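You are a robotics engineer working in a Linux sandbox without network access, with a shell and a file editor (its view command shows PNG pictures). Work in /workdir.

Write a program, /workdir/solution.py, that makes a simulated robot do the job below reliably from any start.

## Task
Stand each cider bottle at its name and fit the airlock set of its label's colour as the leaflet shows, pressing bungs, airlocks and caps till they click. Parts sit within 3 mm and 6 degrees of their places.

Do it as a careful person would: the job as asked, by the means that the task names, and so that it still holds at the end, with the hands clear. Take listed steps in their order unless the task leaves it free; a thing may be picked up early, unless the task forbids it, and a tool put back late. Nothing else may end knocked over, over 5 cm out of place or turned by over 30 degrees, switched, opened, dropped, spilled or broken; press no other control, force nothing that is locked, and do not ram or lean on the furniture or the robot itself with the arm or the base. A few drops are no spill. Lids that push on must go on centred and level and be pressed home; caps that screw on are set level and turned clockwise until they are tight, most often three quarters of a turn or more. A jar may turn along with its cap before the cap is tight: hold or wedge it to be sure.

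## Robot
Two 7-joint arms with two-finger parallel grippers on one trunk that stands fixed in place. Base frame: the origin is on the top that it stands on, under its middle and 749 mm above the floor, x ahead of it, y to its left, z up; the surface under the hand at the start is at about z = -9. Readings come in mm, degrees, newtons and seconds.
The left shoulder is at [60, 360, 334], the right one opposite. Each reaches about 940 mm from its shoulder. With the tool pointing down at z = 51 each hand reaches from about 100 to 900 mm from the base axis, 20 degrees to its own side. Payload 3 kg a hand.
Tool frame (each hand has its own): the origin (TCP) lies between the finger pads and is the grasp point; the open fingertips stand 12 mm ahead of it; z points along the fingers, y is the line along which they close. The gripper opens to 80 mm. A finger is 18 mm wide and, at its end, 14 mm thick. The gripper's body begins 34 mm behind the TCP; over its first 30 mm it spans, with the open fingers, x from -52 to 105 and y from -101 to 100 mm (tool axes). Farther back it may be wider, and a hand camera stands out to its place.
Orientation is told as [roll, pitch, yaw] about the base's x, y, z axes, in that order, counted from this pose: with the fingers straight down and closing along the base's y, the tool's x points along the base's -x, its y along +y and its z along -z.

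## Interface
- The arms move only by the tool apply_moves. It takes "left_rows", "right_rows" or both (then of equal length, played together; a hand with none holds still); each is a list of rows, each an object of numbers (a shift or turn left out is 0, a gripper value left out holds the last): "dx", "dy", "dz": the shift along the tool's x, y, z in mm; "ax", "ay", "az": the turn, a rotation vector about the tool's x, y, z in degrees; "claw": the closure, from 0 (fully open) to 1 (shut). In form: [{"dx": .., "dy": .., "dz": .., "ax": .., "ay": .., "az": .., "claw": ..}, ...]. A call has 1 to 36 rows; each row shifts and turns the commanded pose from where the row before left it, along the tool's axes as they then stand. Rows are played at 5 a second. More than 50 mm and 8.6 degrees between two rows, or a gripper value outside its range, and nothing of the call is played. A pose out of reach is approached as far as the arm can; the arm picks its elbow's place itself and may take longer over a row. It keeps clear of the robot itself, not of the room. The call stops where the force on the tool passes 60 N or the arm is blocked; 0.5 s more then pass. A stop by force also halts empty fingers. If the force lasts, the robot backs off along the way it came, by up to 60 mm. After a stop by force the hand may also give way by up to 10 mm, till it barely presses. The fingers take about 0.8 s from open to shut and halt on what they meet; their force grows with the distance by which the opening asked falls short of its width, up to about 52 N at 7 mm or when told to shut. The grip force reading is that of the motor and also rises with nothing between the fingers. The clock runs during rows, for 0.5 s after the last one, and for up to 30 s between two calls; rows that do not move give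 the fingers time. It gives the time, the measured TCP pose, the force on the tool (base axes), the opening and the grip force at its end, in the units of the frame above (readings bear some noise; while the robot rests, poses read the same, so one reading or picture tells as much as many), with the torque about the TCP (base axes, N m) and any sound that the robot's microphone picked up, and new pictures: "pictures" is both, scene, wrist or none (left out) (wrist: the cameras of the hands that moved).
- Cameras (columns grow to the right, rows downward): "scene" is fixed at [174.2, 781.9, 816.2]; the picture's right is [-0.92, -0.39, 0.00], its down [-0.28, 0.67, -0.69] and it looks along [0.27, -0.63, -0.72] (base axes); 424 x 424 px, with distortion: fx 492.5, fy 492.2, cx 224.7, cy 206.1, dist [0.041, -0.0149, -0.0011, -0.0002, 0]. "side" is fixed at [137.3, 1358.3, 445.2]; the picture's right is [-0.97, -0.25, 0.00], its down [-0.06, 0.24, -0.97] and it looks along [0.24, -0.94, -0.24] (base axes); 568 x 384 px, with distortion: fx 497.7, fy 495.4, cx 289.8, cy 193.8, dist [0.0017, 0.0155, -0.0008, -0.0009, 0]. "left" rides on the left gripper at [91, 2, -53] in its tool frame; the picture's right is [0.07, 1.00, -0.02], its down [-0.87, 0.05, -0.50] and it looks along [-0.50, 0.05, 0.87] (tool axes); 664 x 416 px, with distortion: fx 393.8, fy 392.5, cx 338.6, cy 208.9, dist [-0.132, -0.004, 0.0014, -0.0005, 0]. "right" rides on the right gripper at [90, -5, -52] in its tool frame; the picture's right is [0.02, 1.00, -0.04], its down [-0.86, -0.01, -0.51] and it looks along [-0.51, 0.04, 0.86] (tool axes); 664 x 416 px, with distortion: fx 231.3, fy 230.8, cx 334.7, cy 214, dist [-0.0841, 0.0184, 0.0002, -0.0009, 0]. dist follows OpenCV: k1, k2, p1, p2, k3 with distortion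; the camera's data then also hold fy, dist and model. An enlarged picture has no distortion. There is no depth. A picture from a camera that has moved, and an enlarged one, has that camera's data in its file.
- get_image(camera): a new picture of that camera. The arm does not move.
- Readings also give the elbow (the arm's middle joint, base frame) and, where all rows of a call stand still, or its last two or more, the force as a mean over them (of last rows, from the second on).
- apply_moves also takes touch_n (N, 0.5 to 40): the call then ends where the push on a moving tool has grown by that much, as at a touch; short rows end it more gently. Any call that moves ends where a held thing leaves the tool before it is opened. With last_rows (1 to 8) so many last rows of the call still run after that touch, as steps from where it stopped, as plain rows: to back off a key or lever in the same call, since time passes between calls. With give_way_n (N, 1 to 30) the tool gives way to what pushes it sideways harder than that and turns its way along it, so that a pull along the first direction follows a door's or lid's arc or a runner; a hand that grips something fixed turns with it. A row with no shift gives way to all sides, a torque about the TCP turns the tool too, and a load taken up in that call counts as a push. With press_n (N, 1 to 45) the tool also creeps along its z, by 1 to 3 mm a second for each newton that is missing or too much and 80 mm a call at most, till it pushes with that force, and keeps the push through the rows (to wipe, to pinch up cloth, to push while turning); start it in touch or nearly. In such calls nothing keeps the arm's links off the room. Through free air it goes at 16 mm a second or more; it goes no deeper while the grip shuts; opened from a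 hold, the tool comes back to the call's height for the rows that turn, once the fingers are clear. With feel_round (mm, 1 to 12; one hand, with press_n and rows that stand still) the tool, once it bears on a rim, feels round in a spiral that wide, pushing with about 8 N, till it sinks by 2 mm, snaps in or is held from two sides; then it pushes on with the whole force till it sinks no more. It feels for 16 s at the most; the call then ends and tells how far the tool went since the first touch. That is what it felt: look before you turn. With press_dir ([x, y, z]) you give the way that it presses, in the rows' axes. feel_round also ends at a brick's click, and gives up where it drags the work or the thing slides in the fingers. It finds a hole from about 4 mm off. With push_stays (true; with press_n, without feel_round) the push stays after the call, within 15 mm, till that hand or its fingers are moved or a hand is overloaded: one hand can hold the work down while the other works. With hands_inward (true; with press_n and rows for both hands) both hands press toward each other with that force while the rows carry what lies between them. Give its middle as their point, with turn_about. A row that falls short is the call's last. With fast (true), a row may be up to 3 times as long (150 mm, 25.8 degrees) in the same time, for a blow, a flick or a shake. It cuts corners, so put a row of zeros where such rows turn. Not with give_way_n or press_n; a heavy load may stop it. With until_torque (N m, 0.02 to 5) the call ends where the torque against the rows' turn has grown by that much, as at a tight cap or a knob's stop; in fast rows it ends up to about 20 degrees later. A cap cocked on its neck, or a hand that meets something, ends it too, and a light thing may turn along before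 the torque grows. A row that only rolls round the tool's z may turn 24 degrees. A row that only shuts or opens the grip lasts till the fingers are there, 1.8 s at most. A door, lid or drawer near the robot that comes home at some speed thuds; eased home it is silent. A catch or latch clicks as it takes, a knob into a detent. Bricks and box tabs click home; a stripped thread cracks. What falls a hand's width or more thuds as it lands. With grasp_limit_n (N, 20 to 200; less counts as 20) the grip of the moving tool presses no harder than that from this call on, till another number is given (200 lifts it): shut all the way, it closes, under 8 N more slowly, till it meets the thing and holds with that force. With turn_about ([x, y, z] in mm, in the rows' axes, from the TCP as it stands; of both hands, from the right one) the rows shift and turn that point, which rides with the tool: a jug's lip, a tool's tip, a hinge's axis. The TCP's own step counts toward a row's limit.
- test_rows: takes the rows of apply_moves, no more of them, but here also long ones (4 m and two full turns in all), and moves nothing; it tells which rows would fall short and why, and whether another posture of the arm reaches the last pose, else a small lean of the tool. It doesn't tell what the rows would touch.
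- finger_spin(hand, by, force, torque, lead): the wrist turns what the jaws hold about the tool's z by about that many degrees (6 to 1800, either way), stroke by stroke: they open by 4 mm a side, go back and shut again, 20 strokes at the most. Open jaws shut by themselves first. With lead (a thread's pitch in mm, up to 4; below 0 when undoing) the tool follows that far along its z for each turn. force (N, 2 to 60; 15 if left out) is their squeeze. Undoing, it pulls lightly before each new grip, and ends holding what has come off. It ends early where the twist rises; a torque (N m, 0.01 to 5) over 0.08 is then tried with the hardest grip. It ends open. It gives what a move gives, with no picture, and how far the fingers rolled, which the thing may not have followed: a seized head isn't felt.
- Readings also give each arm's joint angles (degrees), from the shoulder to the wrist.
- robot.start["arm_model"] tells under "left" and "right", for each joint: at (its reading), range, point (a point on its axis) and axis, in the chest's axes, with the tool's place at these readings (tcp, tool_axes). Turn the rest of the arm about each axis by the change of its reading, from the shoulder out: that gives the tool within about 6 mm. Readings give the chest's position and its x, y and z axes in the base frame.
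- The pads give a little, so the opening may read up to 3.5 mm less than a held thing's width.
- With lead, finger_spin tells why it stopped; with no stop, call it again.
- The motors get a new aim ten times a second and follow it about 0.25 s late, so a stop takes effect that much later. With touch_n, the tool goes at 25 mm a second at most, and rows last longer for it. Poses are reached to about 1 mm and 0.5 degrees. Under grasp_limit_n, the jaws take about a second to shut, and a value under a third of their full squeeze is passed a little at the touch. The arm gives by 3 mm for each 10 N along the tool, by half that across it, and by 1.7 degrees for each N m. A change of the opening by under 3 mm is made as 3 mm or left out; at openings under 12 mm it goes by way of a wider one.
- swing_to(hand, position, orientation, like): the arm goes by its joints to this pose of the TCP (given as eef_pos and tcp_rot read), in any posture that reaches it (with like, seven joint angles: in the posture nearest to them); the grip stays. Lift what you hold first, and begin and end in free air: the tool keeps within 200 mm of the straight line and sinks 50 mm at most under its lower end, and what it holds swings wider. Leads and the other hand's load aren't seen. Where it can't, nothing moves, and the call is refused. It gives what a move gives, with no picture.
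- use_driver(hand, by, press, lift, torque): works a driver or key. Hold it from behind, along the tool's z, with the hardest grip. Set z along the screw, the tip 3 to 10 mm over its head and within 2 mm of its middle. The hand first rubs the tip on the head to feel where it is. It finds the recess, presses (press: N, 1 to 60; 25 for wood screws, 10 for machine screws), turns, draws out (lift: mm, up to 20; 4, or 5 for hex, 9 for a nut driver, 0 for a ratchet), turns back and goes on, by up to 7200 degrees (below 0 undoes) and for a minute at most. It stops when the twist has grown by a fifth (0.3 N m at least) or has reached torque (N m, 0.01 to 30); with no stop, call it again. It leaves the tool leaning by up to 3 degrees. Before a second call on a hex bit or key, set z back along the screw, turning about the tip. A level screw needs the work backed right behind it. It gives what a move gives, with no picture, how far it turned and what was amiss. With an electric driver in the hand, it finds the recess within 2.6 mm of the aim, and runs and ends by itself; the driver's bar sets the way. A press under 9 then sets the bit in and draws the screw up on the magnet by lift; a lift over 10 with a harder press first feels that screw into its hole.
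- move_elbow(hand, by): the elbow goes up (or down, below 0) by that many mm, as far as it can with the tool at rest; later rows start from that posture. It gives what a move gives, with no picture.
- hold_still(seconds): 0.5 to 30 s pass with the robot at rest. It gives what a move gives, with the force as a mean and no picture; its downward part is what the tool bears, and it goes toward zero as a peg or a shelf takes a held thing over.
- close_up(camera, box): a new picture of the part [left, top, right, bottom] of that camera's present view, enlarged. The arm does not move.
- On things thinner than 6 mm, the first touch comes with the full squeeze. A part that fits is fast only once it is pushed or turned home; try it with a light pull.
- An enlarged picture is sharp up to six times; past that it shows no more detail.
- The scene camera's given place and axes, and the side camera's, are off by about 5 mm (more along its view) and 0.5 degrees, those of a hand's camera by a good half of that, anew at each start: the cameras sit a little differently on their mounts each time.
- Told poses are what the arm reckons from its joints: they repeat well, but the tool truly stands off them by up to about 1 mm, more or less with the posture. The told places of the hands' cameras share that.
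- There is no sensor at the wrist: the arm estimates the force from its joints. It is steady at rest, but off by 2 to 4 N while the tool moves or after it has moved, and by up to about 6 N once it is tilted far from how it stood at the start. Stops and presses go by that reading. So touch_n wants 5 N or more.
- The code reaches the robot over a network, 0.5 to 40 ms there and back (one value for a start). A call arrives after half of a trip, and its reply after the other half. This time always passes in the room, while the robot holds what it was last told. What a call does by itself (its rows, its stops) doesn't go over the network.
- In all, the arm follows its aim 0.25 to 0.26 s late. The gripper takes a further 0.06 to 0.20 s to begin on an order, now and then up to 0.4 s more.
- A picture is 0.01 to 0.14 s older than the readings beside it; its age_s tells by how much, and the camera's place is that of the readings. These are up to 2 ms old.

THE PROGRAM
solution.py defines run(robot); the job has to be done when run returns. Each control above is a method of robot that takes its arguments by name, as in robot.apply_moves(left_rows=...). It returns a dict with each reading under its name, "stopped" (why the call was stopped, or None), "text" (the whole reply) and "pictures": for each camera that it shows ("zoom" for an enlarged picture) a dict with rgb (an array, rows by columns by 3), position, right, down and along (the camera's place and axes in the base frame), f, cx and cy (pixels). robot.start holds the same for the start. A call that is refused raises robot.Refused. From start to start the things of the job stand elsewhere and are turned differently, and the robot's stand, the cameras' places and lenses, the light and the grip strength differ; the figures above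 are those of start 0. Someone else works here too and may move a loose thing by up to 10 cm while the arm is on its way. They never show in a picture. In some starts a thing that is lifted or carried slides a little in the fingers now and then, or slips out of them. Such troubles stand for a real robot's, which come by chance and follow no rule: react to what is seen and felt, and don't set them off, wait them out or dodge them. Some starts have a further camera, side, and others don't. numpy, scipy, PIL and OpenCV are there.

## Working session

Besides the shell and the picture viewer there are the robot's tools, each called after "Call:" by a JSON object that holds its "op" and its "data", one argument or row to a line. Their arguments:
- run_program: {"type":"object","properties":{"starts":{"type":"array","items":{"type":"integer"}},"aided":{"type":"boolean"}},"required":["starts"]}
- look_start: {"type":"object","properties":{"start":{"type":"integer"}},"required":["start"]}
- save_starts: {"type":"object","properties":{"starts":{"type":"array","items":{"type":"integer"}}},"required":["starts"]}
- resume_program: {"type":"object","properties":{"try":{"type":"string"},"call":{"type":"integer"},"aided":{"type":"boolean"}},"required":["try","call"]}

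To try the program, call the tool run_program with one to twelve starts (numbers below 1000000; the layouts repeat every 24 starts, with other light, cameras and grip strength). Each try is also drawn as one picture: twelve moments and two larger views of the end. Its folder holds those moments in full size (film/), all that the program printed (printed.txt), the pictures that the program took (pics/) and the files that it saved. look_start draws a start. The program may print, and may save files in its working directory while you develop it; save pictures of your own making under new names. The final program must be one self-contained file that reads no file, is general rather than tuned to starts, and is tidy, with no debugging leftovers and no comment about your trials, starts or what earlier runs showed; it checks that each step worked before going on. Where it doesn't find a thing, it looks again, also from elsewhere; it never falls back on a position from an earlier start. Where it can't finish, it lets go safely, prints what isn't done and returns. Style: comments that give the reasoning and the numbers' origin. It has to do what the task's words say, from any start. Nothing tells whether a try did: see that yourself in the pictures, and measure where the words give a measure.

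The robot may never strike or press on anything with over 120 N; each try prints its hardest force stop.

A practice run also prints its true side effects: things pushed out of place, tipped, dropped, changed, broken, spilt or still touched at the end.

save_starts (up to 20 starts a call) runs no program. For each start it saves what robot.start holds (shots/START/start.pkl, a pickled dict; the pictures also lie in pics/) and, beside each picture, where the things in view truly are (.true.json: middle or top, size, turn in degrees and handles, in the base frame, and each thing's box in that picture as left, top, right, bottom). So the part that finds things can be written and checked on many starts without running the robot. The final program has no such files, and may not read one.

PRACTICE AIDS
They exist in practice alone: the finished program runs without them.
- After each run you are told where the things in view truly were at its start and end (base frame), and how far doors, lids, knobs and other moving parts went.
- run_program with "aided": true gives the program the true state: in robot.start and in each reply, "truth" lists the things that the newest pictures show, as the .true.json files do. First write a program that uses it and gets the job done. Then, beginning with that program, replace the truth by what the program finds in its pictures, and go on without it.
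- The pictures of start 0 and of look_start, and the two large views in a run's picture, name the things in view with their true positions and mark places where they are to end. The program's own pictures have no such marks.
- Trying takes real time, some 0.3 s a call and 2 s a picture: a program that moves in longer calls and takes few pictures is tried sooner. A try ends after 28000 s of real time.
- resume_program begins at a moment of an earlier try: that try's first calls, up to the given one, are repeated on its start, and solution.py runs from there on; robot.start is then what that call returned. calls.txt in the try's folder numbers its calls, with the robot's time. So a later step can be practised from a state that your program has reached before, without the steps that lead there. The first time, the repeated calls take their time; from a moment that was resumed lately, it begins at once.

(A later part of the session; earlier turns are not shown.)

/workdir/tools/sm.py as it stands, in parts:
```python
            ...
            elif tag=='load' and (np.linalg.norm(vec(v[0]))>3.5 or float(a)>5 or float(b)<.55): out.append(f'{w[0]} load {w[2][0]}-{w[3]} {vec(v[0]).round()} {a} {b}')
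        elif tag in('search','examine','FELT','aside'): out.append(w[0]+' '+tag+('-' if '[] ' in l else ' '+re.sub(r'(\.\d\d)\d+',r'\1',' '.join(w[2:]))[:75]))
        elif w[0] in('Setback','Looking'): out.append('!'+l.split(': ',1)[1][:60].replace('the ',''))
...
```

Call:
{"op": "run_program", "data": {
  "starts": [16,19,18,21,22,17,20,10],
  "aided": true
}}

```text
start 16: the program ran to its end; ended at 2054 s after 1687 calls; force stops 0; side effects: none; picture: runs/030_start16/film.png
truly, at the start (base frame, mm): bottle caddy middle [207.0, 107.0, 7.0], turned -103.0 degrees; apple cider bottle middle [338.0, 412.0, 65.0], turned -79.0 degrees; airlock bell middle [359.0, 168.0, 8.0], turned -92.0 degrees; pear cider bottle middle [506.0, 547.0, 65.0], turned -72.0 degrees; airlock bell middle [195.0, -142.0, 8.0], turned 172.0 degrees; cherry cider bottle middle [512.0, 303.0, 65.0], turned -116.0 degrees; airlock bell middle [140.0, -79.0, 8.0], turned -144.0 degrees; green bung middle [374.0, 340.0, 5.0], turned 149.0 degrees; green airlock middle [538.0, -202.0, 8.0], turned -73.0 degrees; green airlock cap middle [197.0, -248.0, -2.0], turned -131.0 degrees; yellow bung middle [313.0, 20.0, 5.0], turned -106.0 degrees; yellow airlock middle [434.0, -13.0, 8.0], turned -64.0 degrees; yellow airlock cap middle [33.0, -178.0, -2.0], turned -111.0 degrees; red bung middle [357.0, -18.0, 5.0], turned 5.0 degrees; red airlock middle [452.0, -221.0, 8.0], turned 52.0 degrees; red airlock cap middle [273.0, -198.0, -2.0], turned -129.0 degrees
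truly, at the end (base frame, mm): bottle caddy middle [207.0, 108.0, 7.0], turned -103.0 degrees; apple cider bottle middle [230.0, 204.0, 73.0], turned -18.0 degrees; airlock bell middle [186.0, 13.0, 187.0], turned -62.0 degrees; pear cider bottle middle [209.0, 108.0, 73.0], turned -12.0 degrees; airlock bell middle [230.0, 203.0, 187.0], turned 152.0 degrees; cherry cider bottle middle [185.0, 12.0, 73.0], turned -115.0 degrees; airlock bell middle [208.0, 108.0, 187.0], turned -110.0 degrees; green bung middle [230.0, 204.0, 145.0], turned -170.0 degrees; green airlock middle [230.0, 204.0, 177.0], turned 11.0 degrees; green airlock cap middle [230.0, 204.0, 216.0], turned 129.0 degrees; yellow bung middle [209.0, 108.0, 145.0], turned -60.0 degrees; yellow airlock middle [209.0, 108.0, 177.0], turned -29.0 degrees; yellow airlock cap middle [400.0, 3.0, -2.0], turned 90.0 degrees; red bung middle [185.0, 12.0, 145.0], turned 85.0 degrees; red airlock middle [185.0, 12.0, 177.0], turned -31.0 degrees; red airlock cap middle [185.0, 12.0, 216.0], turned 51.0 degrees

start 19: the program ran to its end; ended at 2088 s after 1713 calls; force stops 0; side effects: none; picture: runs/030_start19/film.png
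truly, at the start (base frame, mm): bottle caddy middle [222.0, 122.0, 9.0], turned 76.0 degrees; apple cider bottle middle [246.0, 387.0, 68.0], turned -155.0 degrees; airlock bell middle [123.0, -174.0, 10.0], turned 176.0 degrees; pear cider bottle middle [401.0, 306.0, 68.0], turned 170.0 degrees; airlock bell middle [436.0, 363.0, 10.0], turned 67.0 degrees; cherry cider bottle middle [302.0, 504.0, 68.0], turned -136.0 degrees; airlock bell middle [486.0, 418.0, 10.0], turned 144.0 degrees; green bung middle [318.0, 125.0, 7.0], turned -86.0 degrees; green airlock middle [344.0, -221.0, 10.0], turned -170.0 degrees; green airlock cap middle [117.0, -242.0, 0.0], turned 64.0 degrees; yellow bung middle [109.0, -38.0, 7.0], turned 74.0 degrees; yellow airlock middle [479.0, -17.0, 43.0], turned 135.0 degrees; yellow airlock cap middle [210.0, -186.0, 0.0], turned 137.0 degrees; red bung middle [257.0, -83.0, 7.0], turned -25.0 degrees; red airlock middle [371.0, -53.0, 10.0], turned 77.0 degrees; red airlock cap middle [388.0, -285.0, 0.0], turned 129.0 degrees
truly, at the end (base frame, mm): bottle caddy middle [222.0, 123.0, 9.0], turned 76.0 degrees; apple cider bottle middle [200.0, 27.0, 75.0], turned -95.0 degrees; airlock bell middle [246.0, 218.0, 191.0], turned 139.0 degrees; pear cider bottle middle [222.0, 124.0, 75.0], turned 71.0 degrees; airlock bell middle [200.0, 27.0, 191.0], turned 8.0 degrees; cherry cider bottle middle [246.0, 219.0, 75.0], turned 164.0 degrees; airlock bell middle [222.0, 124.0, 191.0], turned 36.0 degrees; green bung middle [200.0, 27.0, 149.0], turned -129.0 degrees; green airlock middle [200.0, 27.0, 181.0], turned -40.0 degrees; green airlock cap middle [200.0, 27.0, 220.0], turned 94.0 degrees; yellow bung middle [222.0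, 124.0, 149.0], turned 109.0 degrees; yellow airlock middle [222.0, 124.0, 181.0], turned -125.0 degrees; yellow airlock cap middle [402.0, 36.0, 0.0], turned 173.0 degrees; red bung middle [246.0, 219.0, 149.0], turned -3.0 degrees; red airlock middle [246.0, 219.0, 181.0], turned -8.0 degrees; red airlock cap middle [246.0, 219.0, 220.0], turned 89.0 degrees

start 18: the program ran to its end; ended at 1848 s after 1511 calls; force stops 0; side effects: none; picture: runs/030_start18/film.png
truly, at the start (base frame, mm): bottle caddy middle [265.0, -223.0, 14.0], turned -46.0 degrees; apple cider bottle middle [256.0, 66.0, 73.0], turned 54.0 degrees; airlock bell middle [433.0, -221.0, 15.0], turned 165.0 degrees; pear cider bottle middle [209.0, 168.0, 73.0], turned -71.0 degrees; airlock bell middle [310.0, -416.0, 15.0], turned 12.0 degrees; cherry cider bottle middle [404.0, 162.0, 73.0], turned 73.0 degrees; airlock bell middle [415.0, -158.0, 15.0], turned 118.0 degrees; green bung middle [265.0, -395.0, 11.0], turned -73.0 degrees; green airlock middle [736.0, -351.0, 15.0], turned -157.0 degrees; green airlock cap middle [214.0, -598.0, 4.0], turned -4.0 degrees; yellow bung middle [260.0, -497.0, 11.0], turned -88.0 degrees; yellow airlock middle [511.0, -339.0, 15.0], turned 42.0 degrees; yellow airlock cap middle [356.0, -545.0, 4.0], turned -20.0 degrees; red bung middle [395.0, -4.0, 11.0], turned -94.0 degrees; red airlock middle [594.0, -441.0, 15.0], turned 112.0 degrees; red airlock cap middle [375.0, -387.0, 4.0], turned 45.0 degrees
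truly, at the end (base frame, mm): bottle caddy middle [265.0, -224.0, 14.0], turned -46.0 degrees; apple cider bottle middle [195.0, -152.0, 81.0], turned -35.0 degrees; airlock bell middle [333.0, -294.0, 198.0], turned 155.0 degrees; pear cider bottle middle [265.0, -224.0, 81.0], turned -20.0 degrees; airlock bell middle [267.0, -224.0, 198.0], turned 71.0 degrees; cherry cider bottle middle [334.0, -295.0, 81.0], turned -47.0 degrees; airlock bell middle [415.0, -158.0, 15.0], turned 118.0 degrees; green bung middle [195.0, -152.0, 155.0], turned 36.0 degrees; green airlock middle [736.0, -351.0, 15.0], turned -157.0 degrees; green airlock cap middle [214.0, -598.0, 4.0], turned -4.0 degrees; yellow bung middle [265.0, -224.0, 155.0], turned -29.0 degrees; yellow airlock middle [265.0, -224.0, 188.0], turned 45.0 degrees; yellow airlock cap middle [265.0, -224.0, 228.0], turned 41.0 degrees; red bung middle [334.0, -295.0, 155.0], turned 116.0 degrees; red airlock middle [334.0, -295.0, 188.0], turned 159.0 degrees; red airlock cap middle [439.0, 197.0, 4.0], turned 90.0 degrees

start 21: the program ran to its end; ended at 1553 s after 1236 calls; force stops 0; side effects: none; picture: runs/030_start21/film.png
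truly, at the start (base frame, mm): bottle caddy middle [250.0, -55.0, 12.0], turned 180.0 degrees; apple cider bottle middle [481.0, 137.0, 70.0], turned 109.0 degrees; airlock bell middle [436.0, -86.0, 13.0], turned -147.0 degrees; pear cider bottle middle [220.0, 171.0, 70.0], turned -37.0 degrees; airlock bell middle [372.0, 168.0, 13.0], turned 98.0 degrees; cherry cider bottle middle [283.0, 326.0, 70.0], turned -135.0 degrees; airlock bell middle [230.0, -247.0, 13.0], turned -66.0 degrees; green bung middle [306.0, -177.0, 9.0], turned 74.0 degrees; green airlock middle [565.0, -367.0, 13.0], turned 59.0 degrees; green airlock cap middle [206.0, -494.0, 2.0], turned 19.0 degrees; yellow bung middle [218.0, -307.0, 9.0], turned 9.0 degrees; yellow airlock middle [309.0, -230.0, 13.0], turned 34.0 degrees; yellow airlock cap middle [355.0, -381.0, 2.0], turned 3.0 degrees; red bung middle [482.0, -24.0, 9.0], turned -120.0 degrees; red airlock middle [532.0, -192.0, 13.0], turned 87.0 degrees; red airlock cap middle [318.0, -328.0, 2.0], turned 143.0 degrees
truly, at the end (base frame, mm): bottle caddy middle [250.0, -55.0, 12.0], turned 180.0 degrees; apple cider bottle middle [349.0, -55.0, 78.0], turned 88.0 degrees; airlock bell middle [152.0, -56.0, 194.0], turned -146.0 degrees; pear cider bottle middle [250.0, -56.0, 78.0], turned 34.0 degrees; airlock bell middle [350.0, -55.0, 194.0], turned -5.0 degrees; cherry cider bottle middle [151.0, -56.0, 78.0], turned -75.0 degrees; airlock bell middle [250.0, -56.0, 194.0], turned -126.0 degrees; green bung middle [349.0, -55.0, 151.0], turned 110.0 degrees; green airlock middle [349.0, -55.0, 184.0], turned 55.0 degrees; green airlock cap middle [401.0, 35.0, 2.0], turned 75.0 degrees; yellow bung middle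 [250.0, -56.0, 151.0], turned -32.0 degrees; yellow airlock middle [250.0, -56.0, 184.0], turned -41.0 degrees; yellow airlock cap middle [250.0, -56.0, 222.0], turned -138.0 degrees; red bung middle [151.0, -56.0, 151.0], turned -168.0 degrees; red airlock middle [151.0, -56.0, 184.0], turned 91.0 degrees; red airlock cap middle [151.0, -56.0, 222.0], turned -147.0 degrees

start 22: the program ran to its end; ended at 2003 s after 1646 calls; force stops 0; side effects: none; picture: runs/030_start22/film.png
truly, at the start (base frame, mm): bottle caddy middle [271.0, 147.0, 6.0], turned -86.0 degrees; apple cider bottle middle [409.0, 420.0, 63.0], turned -39.0 degrees; airlock bell middle [363.0, -30.0, 7.0], turned 19.0 degrees; pear cider bottle middle [438.0, 251.0, 63.0], turned -100.0 degrees; airlock bell middle [159.0, 58.0, 7.0], turned -46.0 degrees; cherry cider bottle middle [318.0, 363.0, 63.0], turned -89.0 degrees; airlock bell middle [205.0, -45.0, 7.0], turned 53.0 degrees; green bung middle [365.0, 208.0, 3.0], turned 143.0 degrees; green airlock middle [550.0, -247.0, 7.0], turned -136.0 degrees; green airlock cap middle [352.0, -301.0, -3.0], turned -165.0 degrees; yellow bung middle [148.0, -145.0, 3.0], turned -119.0 degrees; yellow airlock middle [413.0, 97.0, 7.0], turned -51.0 degrees; yellow airlock cap middle [265.0, -151.0, -3.0], turned 37.0 degrees; red bung middle [231.0, 326.0, 3.0], turned -84.0 degrees; red airlock middle [521.0, -35.0, 7.0], turned 86.0 degrees; red airlock cap middle [284.0, -302.0, -3.0], turned 27.0 degrees
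truly, at the end (base frame, mm):

start 17: the program ran to its end; ended at 721 s after 555 calls; force stops 0; side effects: none; picture: runs/030_start17/film.png
truly, at the start (base frame, mm): bottle caddy middle [266.0, 173.0, 8.0], turned -127.0 degrees; apple cider bottle middle [316.0, 399.0, 63.0], turned -144.0 degrees; airlock bell middle [233.0, -48.0, 9.0], turned 96.0 degrees; pear cider bottle middle [448.0, 302.0, 63.0], turned -69.0 degrees; airlock bell middle [204.0, 377.0, 9.0], turned 54.0 degrees; cherry cider bottle middle [360.0, 520.0, 63.0], turned 18.0 degrees; airlock bell middle [184.0, 4.0, 9.0], turned -84.0 degrees; green bung middle [249.0, -94.0, 5.0], turned -121.0 degrees; green airlock middle [365.0, -148.0, 39.0], turned -53.0 degrees; green airlock cap middle [105.0, -200.0, -2.0], turned -154.0 degrees; yellow bung middle [471.0, -150.0, 5.0], turned 35.0 degrees; yellow airlock middle [436.0, -23.0, 8.0], turned -39.0 degrees; yellow airlock cap middle [223.0, -177.0, -2.0], turned -91.0 degrees; red bung middle [520.0, 531.0, 5.0], turned -5.0 degrees; red airlock middle [344.0, -206.0, 39.0], turned 28.0 degrees; red airlock cap middle [211.0, -238.0, -2.0], turned 59.0 degrees
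truly, at the end (base frame, mm): bottle caddy middle [266.0, 173.0, 8.0], turned -127.0 degrees; apple cider bottle middle [316.0, 399.0, 63.0], turned -144.0 degrees; airlock bell middle [211.0, 98.0, 180.0], turned 127.0 degrees; pear cider bottle middle [448.0, 302.0, 63.0], turned -69.0 degrees; airlock bell middle [204.0, 377.0, 9.0], turned 54.0 degrees; cherry cider bottle middle [210.0, 98.0, 70.0], turned -32.0 degrees; airlock bell middle [184.0, 4.0, 9.0], turned -84.0 degrees; green bung middle [249.0, -94.0, 5.0], turned -121.0 degrees; green airlock middle [365.0, -148.0, 39.0], turned -53.0 degrees; green airlock cap middle [105.0, -200.0, -2.0], turned -154.0 degrees; yellow bung middle [471.0, -150.0, 5.0], turned 35.0 degrees; yellow airlock middle [436.0, -23.0, 8.0], turned -39.0 degrees; yellow airlock cap middle [223.0, -177.0, -2.0], turned -91.0 degrees; red bung middle [210.0, 98.0, 140.0], turned -74.0 degrees; red airlock middle [210.0, 98.0, 171.0], turned 8.0 degrees; red airlock cap middle [210.0, 98.0, 207.0], turned -42.0 degrees

start 20: the program ran to its end; ended at 1407 s after 1215 calls; force stops 0; side effects: none; picture: runs/030_start20/film.png
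truly, at the start (base frame, mm): bottle caddy middle [392.0, 170.0, 15.0], turned 84.0 degrees; apple cider bottle middle [544.0, 388.0, 71.0], turned -67.0 degrees; airlock bell middle [457.0, 2.0, 16.0], turned -77.0 degrees; pear cider bottle middle [337.0, 559.0, 71.0], turned -9.0 degrees; airlock bell middle [77.0, -101.0, 16.0], turned 135.0 degrees; cherry cider bottle middle [276.0, 313.0, 71.0], turned 110.0 degrees; airlock bell middle [238.0, 53.0, 16.0], turned 103.0 degrees; green bung middle [291.0, 225.0, 12.0], turned -101.0 degrees; green airlock middle [310.0, -303.0, 15.0], turned -96.0 degrees; green airlock cap middle [327.0, -43.0, 5.0], turned 106.0 degrees; yellow bung middle [315.0, 381.0, 12.0], turned 56.0 degrees; yellow airlock middle [228.0, -124.0, 15.0], turned 81.0 degrees; yellow airlock cap middle [54.0, -158.0, 5.0], turned 39.0 degrees; red bung middle [234.0, -21.0, 12.0], turned -5.0 degrees; red airlock middle [322.0, -192.0, 15.0], turned 126.0 degrees; red airlock cap middle [179.0, -154.0, 5.0], turned -89.0 degrees
truly, at the end (base frame, mm): bottle caddy middle [465.0, 210.0, 15.0], turned 84.0 degrees; apple cider bottle middle [454.0, 116.0, 79.0], turned 163.0 degrees; airlock bell middle [465.0, 211.0, 190.0], turned -67.0 degrees; pear cider bottle middle [466.0, 210.0, 79.0], turned -28.0 degrees; airlock bell middle [474.0, 303.0, 190.0], turned -56.0 degrees; cherry cider bottle middle [474.0, 305.0, 79.0], turned 11.0 degrees; airlock bell middle [453.0, 116.0, 190.0], turned 122.0 degrees; green bung middle [454.0, 116.0, 149.0], turned -137.0 degrees; green airlock middle [454.0, 116.0, 181.0], turned -28.0 degrees; green airlock cap middle [454.0, 116.0, 218.0], turned 136.0 degrees; yellow bung middle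 [466.0, 210.0, 149.0], turned 36.0 degrees; yellow airlock middle [466.0, 210.0, 181.0], turned -40.0 degrees; yellow airlock cap middle [466.0, 210.0, 218.0], turned -43.0 degrees; red bung middle [474.0, 305.0, 149.0], turned -26.0 degrees; red airlock middle [474.0, 305.0, 181.0], turned -169.0 degrees; red airlock cap middle [474.0, 305.0, 218.0], turned -49.0 degrees

start 10: the program ran to its end; ended at 1991 s after 1685 calls; force stops 0; side effects: none; picture: runs/030_start10/film.png
truly, at the start (base frame, mm): bottle caddy middle [283.0, 214.0, 10.0], turned -88.0 degrees; apple cider bottle middle [440.0, 336.0, 67.0], turned 16.0 degrees; airlock bell middle [130.0, -89.0, 11.0], turned -17.0 degrees; pear cider bottle middle [308.0, 418.0, 67.0], turned -6.0 degrees; airlock bell middle [422.0, 225.0, 11.0], turned 83.0 degrees; cherry cider bottle middle [311.0, 599.0, 67.0], turned -38.0 degrees; airlock bell middle [467.0, 140.0, 11.0], turned 165.0 degrees; green bung middle [377.0, 331.0, 7.0], turned -48.0 degrees; green airlock middle [561.0, -226.0, 10.0], turned -56.0 degrees; green airlock cap middle [119.0, -221.0, 0.0], turned 84.0 degrees; yellow bung middle [118.0, 50.0, 7.0], turned -167.0 degrees; yellow airlock middle [458.0, -47.0, 43.0], turned -50.0 degrees; yellow airlock cap middle [232.0, -87.0, 0.0], turned -81.0 degrees; red bung middle [307.0, 20.0, 7.0], turned 63.0 degrees; red airlock middle [494.0, -101.0, 43.0], turned -168.0 degrees; red airlock cap middle [396.0, -186.0, 0.0], turned 22.0 degrees
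truly, at the end (base frame, mm): bottle caddy middle [284.0, 214.0, 10.0], turned -88.0 degrees; apple cider bottle middle [279.0, 312.0, 75.0], turned 87.0 degrees; airlock bell middle [281.0, 216.0, 189.0], turned 16.0 degrees; pear cider bottle middle [283.0, 215.0, 75.0], turned 64.0 degrees; airlock bell middle [286.0, 117.0, 189.0], turned 53.0 degrees; cherry cider bottle middle [286.0, 117.0, 75.0], turned -128.0 degrees; airlock bell middle [280.0, 312.0, 189.0], turned -73.0 degrees; green bung middle [279.0, 312.0, 147.0], turned 36.0 degrees; green airlock middle [279.0, 312.0, 179.0], turned 104.0 degrees; green airlock cap middle [443.0, 25.0, 0.0], turned -52.0 degrees; yellow bung middle [283.0, 215.0, 147.0], turned 155.0 degrees; yellow airlock middle [283.0, 215.0, 179.0], turned -40.0 degrees; yellow airlock cap middle [283.0, 215.0, 217.0], turned -161.0 degrees; red bung middle [286.0, 117.0, 147.0], turned -44.0 degrees; red airlock middle [286.0, 117.0, 179.0], turned -26.0 degrees; red airlock cap middle [286.0, 117.0, 217.0], turned -137.0 degrees
```

```bash
cd /workdir && sed -i "s/elif tag in('search','examine','FELT','aside')/elif tag in('examine','FELT','aside')/" tools/sm.py && W=1700 python3 tools/sm.py runs/030_* | sed 's/ | !sabotage\.//g'
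```

```text
== start10 s0.973 cal0.99/15 rack0.97 min0.24 DONE2 ref2 cpu169: 185 apply l 186.7 [267.1 168.8 90.3] w 0.0 stopped in row 3 (left hand): arm was blocked (arm n | #6 examine yellow airlock 3 0.72 [457.5 -46.8 43.8] [0. -0. 1.] | #8 examine red airlock 3 0.82 [493.7 -100.7 43.8] [-0. 0. 1.] | !tip green bottle 60 1.7 | !there is no room where arm is to go. | !tip green bung 100 4.5 x2 | #41 examine green bung 3 0.96 [267.2 -182.4 6.6] [0. -0. 1.] | !tip red airlock 60 0.9 | #69 examine red airlock 3 0.88 [326.1 -154.5 9.9] [0.6 0.8 -0. ] | g-airlock r8.3/0* | #84 meas g-bung 0 1.0 err[-2 -2 0] pr[-1 -1 -1] t0 | #86 FELT [1.6 0.5 2.1] | #95 meas w-bell 0 0.92 err[-2 0 -1] pr[0 0 -1] t0 | !tip white bell 50 0.8 x2 | #100 examine white bell 3 0.75 [319.5 -108.2 4.2] [0.5 0.9 0. ] | !tip green cap 100 4.5 | #124 examine green cap 3 0.67 [359.9 -26.9 0.3] [-0. -0. -1.] | g-cap r10.5/-27* | !green cap is not where it was. x2 | #131 examine green cap 3 0.83 [244.8 -47.5 0.4] [-0. -0. -1.] | g-cap r10.7/-27* | #138 examine green cap 3 0.78 [247.4 -48.3 0.1] [-0. -0. -1.] | g-cap r10.9/-27* | !green cap is not where it was. x2 | #145 examine green cap 3 0.98 [243. -45.4 1. ] [0. 0. -1.] | g-cap r10.5/-27* | #152 examine green cap 3 0.85 [241.6 -42.8 0.5] [0. -0. -1.] | g-cap r10.8/-27* x2 | !green cap is not where it was. x2 | #159 examine green cap 3 0.76 [246.8 -42.7 -0.7] [-0. -0. -1.] | #166 examine green cap 3 0.79 [243.8 -117.2 1.3] [0. 0. -1.] | g-cap l11.0/-27* | !green cap is not where it was. x2 | #173 examine green cap 3 0.61 [440.2 31. 0.5] [0. 0. -1.] | g-cap l11.6/-27* x2 | #180 examine green cap 3 0.62 [438.8 27.7 0.9] [0. -0. -1.] | !green cap is not where it was. | APPLE: NOT DONE: CAP.
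== start16 s0.975 cal0.99/16 rack1.0 min0.55 DONE2 ref0 cpu150: !tip yellow bottle 45 0.7 | !there is no room where arm is to go. | !tip yellow bung 60 2.7 x2 | #29 examine yellow bung 3 0.81 [362.6 83.3 3.8] [0.9 -0. 0.4] | !tip yellow airlock 20 1.1 | #57 examine yellow airlock 3 0.79 [339.4 335.5 8.2] [-0.5 0.8 -0. ] | r-airlock l9.4/90* | !tip white bell 65 2.4 x2 | #88 examine white bell 3 0.83 [394.5 248.8 2.5] [1. 0. 0.] | !tip yellow cap 105 11.5 | #113 examine yellow cap 3 0.83 [399.6 124.3 -1.1] [-0. 0. -1.] | y-cap l11.8/-27* | !yellow cap is not where it was. x2 | #120 examine yellow cap 3 0.99 [398.3 -0.2 -1.8] [0. 0. -1.] | y-cap l11.9/-27* | #127 examine yellow cap 3 0.76 [399.4 4.8 -1.9] [0. -0. -1.] | y-cap l12.0/-27* | #132 meas y-cap 0 0.36 err[-5 25 44] pr[1 36 44] t105 | !yellow cap is not where it was. x2 | #134 examine yellow cap 3 0.98 [400.1 3.8 -1.9] [0. 0. -1.] | y-cap l12.0/-27* | #141 examine yellow cap 3 0.73 [400.9 6.1 -0.7] [0. -0. -1.] | y-cap l11.4/-27* | !yellow cap is not where it was. x2 | #148 examine yellow cap 3 0.99 [400.4 -2.7 -1. ] [0. 0. -1.] | y-cap l11.5/-27* | #155 examine yellow cap 3 0.83 [399.4 1.4 -1.3] [0. -0. -1.] | y-cap l11.7/-27* | !yellow cap is not where it was. x2 | #162 examine yellow cap 3 0.7 [403.3 1.3 -0.7] [0. 0. -1.] | y-cap l9.9/-27* | #169 examine yellow cap 3 0.99 [401.7 325.4 -2.1] [0. 0. -1.] | y-cap l12.3/-27* | !yellow cap is not where it was. | #181 meas g-cap 0 1.0 err[-2 2 -1] pr[0 0 -2] t0 | PEAR: NOT DONE: CAP.
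== start17 s0.935 cal0.98/14 rack0.92 min0.31 DONE1 ref0 cpu114: #6 examine green airlock 3 0.63 [366.8 -149. 37.6] [0. -0. 1.] | #8 examine red airlock 3 0.72 [344.6 -206.5 39.2] [-0. 0. 1.] | !there is no clear way for arm. x23 | APPLE: NOT DONE: BOTTLE, BUNG, AIRLOCK, BELL, CAP. | PEAR: NOT DONE: BOTTLE, BUNG, AIRLOCK, BELL, CAP.
== start18 s0.998 cal0.99/14 rack1.0 min0.54 DONE1 ref0 cpu149: !tip green bottle 60 1.5 | !there is no room where arm is to go. | !hand has no room there. x2 | !tip red bung 100 3.5 x2 | #47 examine red bung 3 0.8 [320.3 118. 10.7] [-0.7 0.6 0.4] | !tip yellow airlock 60 0.6 | #75 examine yellow airlock 3 0.9 [355.6 76.8 15.2] [-0.9 -0.4 -0. ] | !no hand can get at green airlock and bring it to its pla x10 | !tip white bell 50 0.8 x2 | #94 examine white bell 3 0.98 [300.5 34.3 9.2] [0.4 -0.9 0. ] | !tip red cap 100 5.2 | #113 examine red cap 3 0.85 [341.7 -18.2 5.1] [-0. 0. -1.] | r-cap r9.6/-27* | !red cap is not where it was. x2 | #120 examine red cap 3 0.75 [321.3 -76.1 5.4] [-0. -0. -1.] | r-cap l9.5/-27* x2 | #127 examine red cap 3 0.85 [439.7 197.2 5.3] [-0. 0. -1.] | !red cap is not where it was. x2 | #134 examine red cap 3 0.99 [439.8 197.2 5.3] [0. -0. -1.] | r-cap l9.5/-27* | #141 examine red cap 3 0.74 [439. 201.9 5. ] [-0. 0. -1.] | r-cap l9.7/-27* | !red cap is not where it was. x2 | #148 examine red cap 3 0.77 [440.1 197.6 5.2] [0. 0. -1.] | r-cap l9.6/-27* | #155 examine red cap 3 0.87 [438.8 196.6 4.7] [-0. -0. -1.] | r-cap r9.8/-27* | !red cap is not where it was. x2 | #162 examine red cap 3 0.8 [318.8 -76.9 4.3] [-0. 0. -1.] | r-cap l10.0/-27* | #169 examine red cap 3 0.99 [439.6 200.9 4.1] [-0. 0. -1.] | r-cap l10.2/-27* | !red cap is not where it was. | APPLE: NOT DONE: AIRLOCK, BELL, CAP. | CHERRY: NOT DONE: CAP.
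== start19 s0.983 cal0.99/16 rack0.96 min0.2 DONE2 ref3 cpu162: #6 examine yellow airlock 3 0.58 [478.7 -16.4 42.8] [0. -0. 1.] | !tip yellow bottle 45 1.2 | !there is no room where arm is to go. | !tip green bung 60 2.3 | #31 examine green bung 3 0.97 [400.8 121.9 6.2] [0.6 0.7 0.4] | y-bung l10.6/-49* | !tip yellow airlock 20 0.4 | #62 examine yellow airlock 3 0.6 [537.5 107.2 10.9] [-0.5 0.9 -0. ] | y-airlock l8.8/0* | !tip white bell 65 3.2 x2 | #87 examine white bell 3 0.58 [402.9 77.8 4.7] [0.6 0.8 -0. ] | !tip yellow cap 105 11.4 | #112 examine yellow cap 3 0.78 [310.8 -91.5 0.8] [0. 0. -1.] | y-cap l11.4/-27* | !yellow cap is not where it was. x2 | #119 examine yellow cap 3 0.56 [401. 41.8 -0.9] [-0.1 -0. -1. ] | y-cap r10.0/-27* | #126 examine yellow cap 3 0.98 [254.1 -93.3 0.4] [-0. 0. -1.] | y-cap l11.5/-27* | !yellow cap is not where it was. x2 | #133 examine yellow cap 3 0.79 [401.3 42.1 1. ] [0. 0. -1.] | y-cap l11.3/-27* | #140 examine yellow cap 3 0.54 [403.6 42.4 -1.1] [-0.1 -0. -1. ] | y-cap r8.6/-27* | #143 load y-cap 5.2 0.95 err[0 1 0] pr[-1 0 1] t5 | !yellow cap is not where it was. x2 | #147 examine yellow cap 3 0.6 [253.4 -144.8 0.3] [0. 0. -1.] | y-cap l11.6/-27* | #154 examine yellow cap 3 0.78 [401. 43.1 0.4] [0. 0. -1.] | y-cap l11.5/-27* | !yellow cap is not where it was. x2 | #161 examine yellow cap 3 0.53 [402.1 41.4 -1.9] [-0.1 -0.1 -1. ] | y-cap l13.0/-27* | #168 examine yellow cap 3 0.82 [402.3 44.1 1.4] [0. 0. -1.] | y-cap l11.1/-27* | !yellow cap is not where it was. | !hand did not get down to green cap. x2 | g-cap l20.0/27 | !arm did not get where it was sent. | g-cap r19.2/-49* | PEAR: NOT DONE: CAP.
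== start20 s0.953 cal0.34/16 rack1.0 min0.64 DONE3 ref0 cpu98: !views of caddy do not agree. | !drop green bottle x2 | #18 examine green bottle 3 0.83 [545.8 388.8 70.5] [-0. 0. 1.] | !drop green bung | #44 examine green bung 3 0.92 [248.1 371.5 11.2] [0.9 -0.3 0.4] | !drop red airlock x2 | #72 examine red airlock 3 0.76 [275.5 -124.5 15.6] [0.6 -0.8 -0. ] | !drop white bell | #99 examine white bell 3 0.75 [237.6 52.9 15.8] [-0. -0. 1.] | !drop green cap | #125 examine green cap 3 0.79 [327.8 -43.5 4.5] [0. -0. 1.]
== start21 s0.984 cal0.98/16 rack0.98 min0.71 DONE2 ref0 cpu141: !tip green bottle 60 1.4 | !there is no room where arm is to go. | !tip green bung 100 3.9 x2 | #37 examine green bung 3 0.66 [282. 175.8 9.6] [0.9 0.2 0.4] | !tip green airlock 60 0.8 | #65 examine green airlock 3 0.7 [382.7 72.7 13.4] [-0.9 -0.4 -0. ] | g-airlock r8.6/-90* x2 | !green airlock is not where it was. | #69 examine green airlock 3 0.62 [438.5 53.7 13.4] [-1. -0.3 0. ] | r-airlock r10.3/90* | !tip white bell 50 0.9 | #100 examine white bell 3 0.13 [405.3 374.9 -3.9] [0.9 0.1 0.5] | #102 examine white bell 3 0.59 [331.8 190.1 8.5] [1. -0.2 0. ] | !tip green cap 100 13.2 | #128 examine green cap 3 0.76 [386.5 95.1 4.1] [-0. -0. -1.] | g-cap l11.2/-27* | !green cap is not where it was. | #135 examine green cap 3 0.6 [402.6 34.5 3.6] [-0.1 0. -1. ] | !no hand can get at green cap and bring it to its place. x8 | APPLE: NOT DONE: CAP.
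== start22 s0.951 cal0.99/16 rack1.0 min0.72 DONE2 ref0 cpu163: !tip green bottle 60 2.3 | !there is no room where arm is to go. | !tip green bung 100 4.2 | #37 examine green bung 3 0.74 [307.1 -192.7 1.8] [0. 0.9 0.3] | r-bung l12.2/-43* | !tip yellow airlock 60 1.0 | !yellow airlock is not where it was. | #67 examine yellow airlock 3 0.89 [435.5 168.5 6.4] [-0.3 0.9 -0. ] | r-airlock r8.1/-90* | !tip white bell 50 1.0 x2 | #97 examine white bell 3 0.54 [386. -70.8 0.5] [1. -0. 0.] | !tip green cap 100 4.5 | #123 examine green cap 3 0.59 [479.8 82.9 -1.8] [0. 0. -1.] | g-cap r10.0/-27* | #125 meas g-cap 0 0.68 err[3 0 0] pr[0 0 1] t0 | !green cap is not where it was. x2 | #130 examine green cap 3 0.82 [322.1 -120.1 -3.2] [0. -0. -1.] | g-cap l12.8/-27* | #137 examine green cap 3 0.78 [473.7 33.2 -2.6] [-0. 0. -1.] | g-cap r10.3/-27* | !green cap is not where it was. x2 | #144 examine green cap 3 0.81 [324.6 -116.2 -2.2] [0. -0. -1.] | g-cap l12.3/-27* | #151 examine green cap 3 0.82 [475.4 36.9 -3.8] [0. -0. -1.] | g-cap r11.0/-27* | !green cap is not where it was. x2 | #158 examine green cap 3 0.62 [312.6 -78.9 -4.6] [0. 0. -1.] | g-cap l13.5/-27* | #165 examine green cap 3 0.74 [468. 27. -2.8] [0. 0. -1.] | g-cap l12.5/-27* | !green cap is not where it was. x2 | #172 examine green cap 3 0.86 [480.2 36.4 -2.6] [-0. 0. -1.] | g-cap l12.4/-27* | #179 examine green cap 3 0.6 [479.4 37.7 -2. ] [0. 0. -1.] | g-cap l12.1/-27* | !green cap is not where it was. | APPLE: NOT DONE: CAP.
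```

```bash
cd /workdir && ls && wc -l src/* && cat tools/build.py && ls runs | tail -20
```

```text
data
dev
pics
runs
shots
solution.py
src
start0
tools
view
    13 src/00_head.py
   119 src/10_geometry.py
   158 src/20_arm.py
    97 src/30_picture.py
   208 src/35_things.py
   123 src/40_fit.py
   119 src/45_room.py
   180 src/50_find.py
   277 src/60_hand.py
   142 src/65_survey.py
   180 src/70_plan.py
   421 src/80_job.py
  2037 total
import glob,sys
s=''.join(open(f).read() for f in sorted(glob.glob('/workdir/src/*.py')))
s=s.rstrip('\n')+'\n'
open('/workdir/tools/sol.py','w').write(s)
for f in sys.argv[1:]: s+='\n\n'+open(f).read()
open('/workdir/solution.py','w').write(s)
compile(s,'solution.py','exec')
023_start14
023_start15
023_start23
023_start3
023_start6
023_start8
024_start10
025_start10
026_start10
027_start10
028_start10
029_start10
030_start10
030_start16
030_start17
030_start18
030_start19
030_start20
030_start21
030_start22
```

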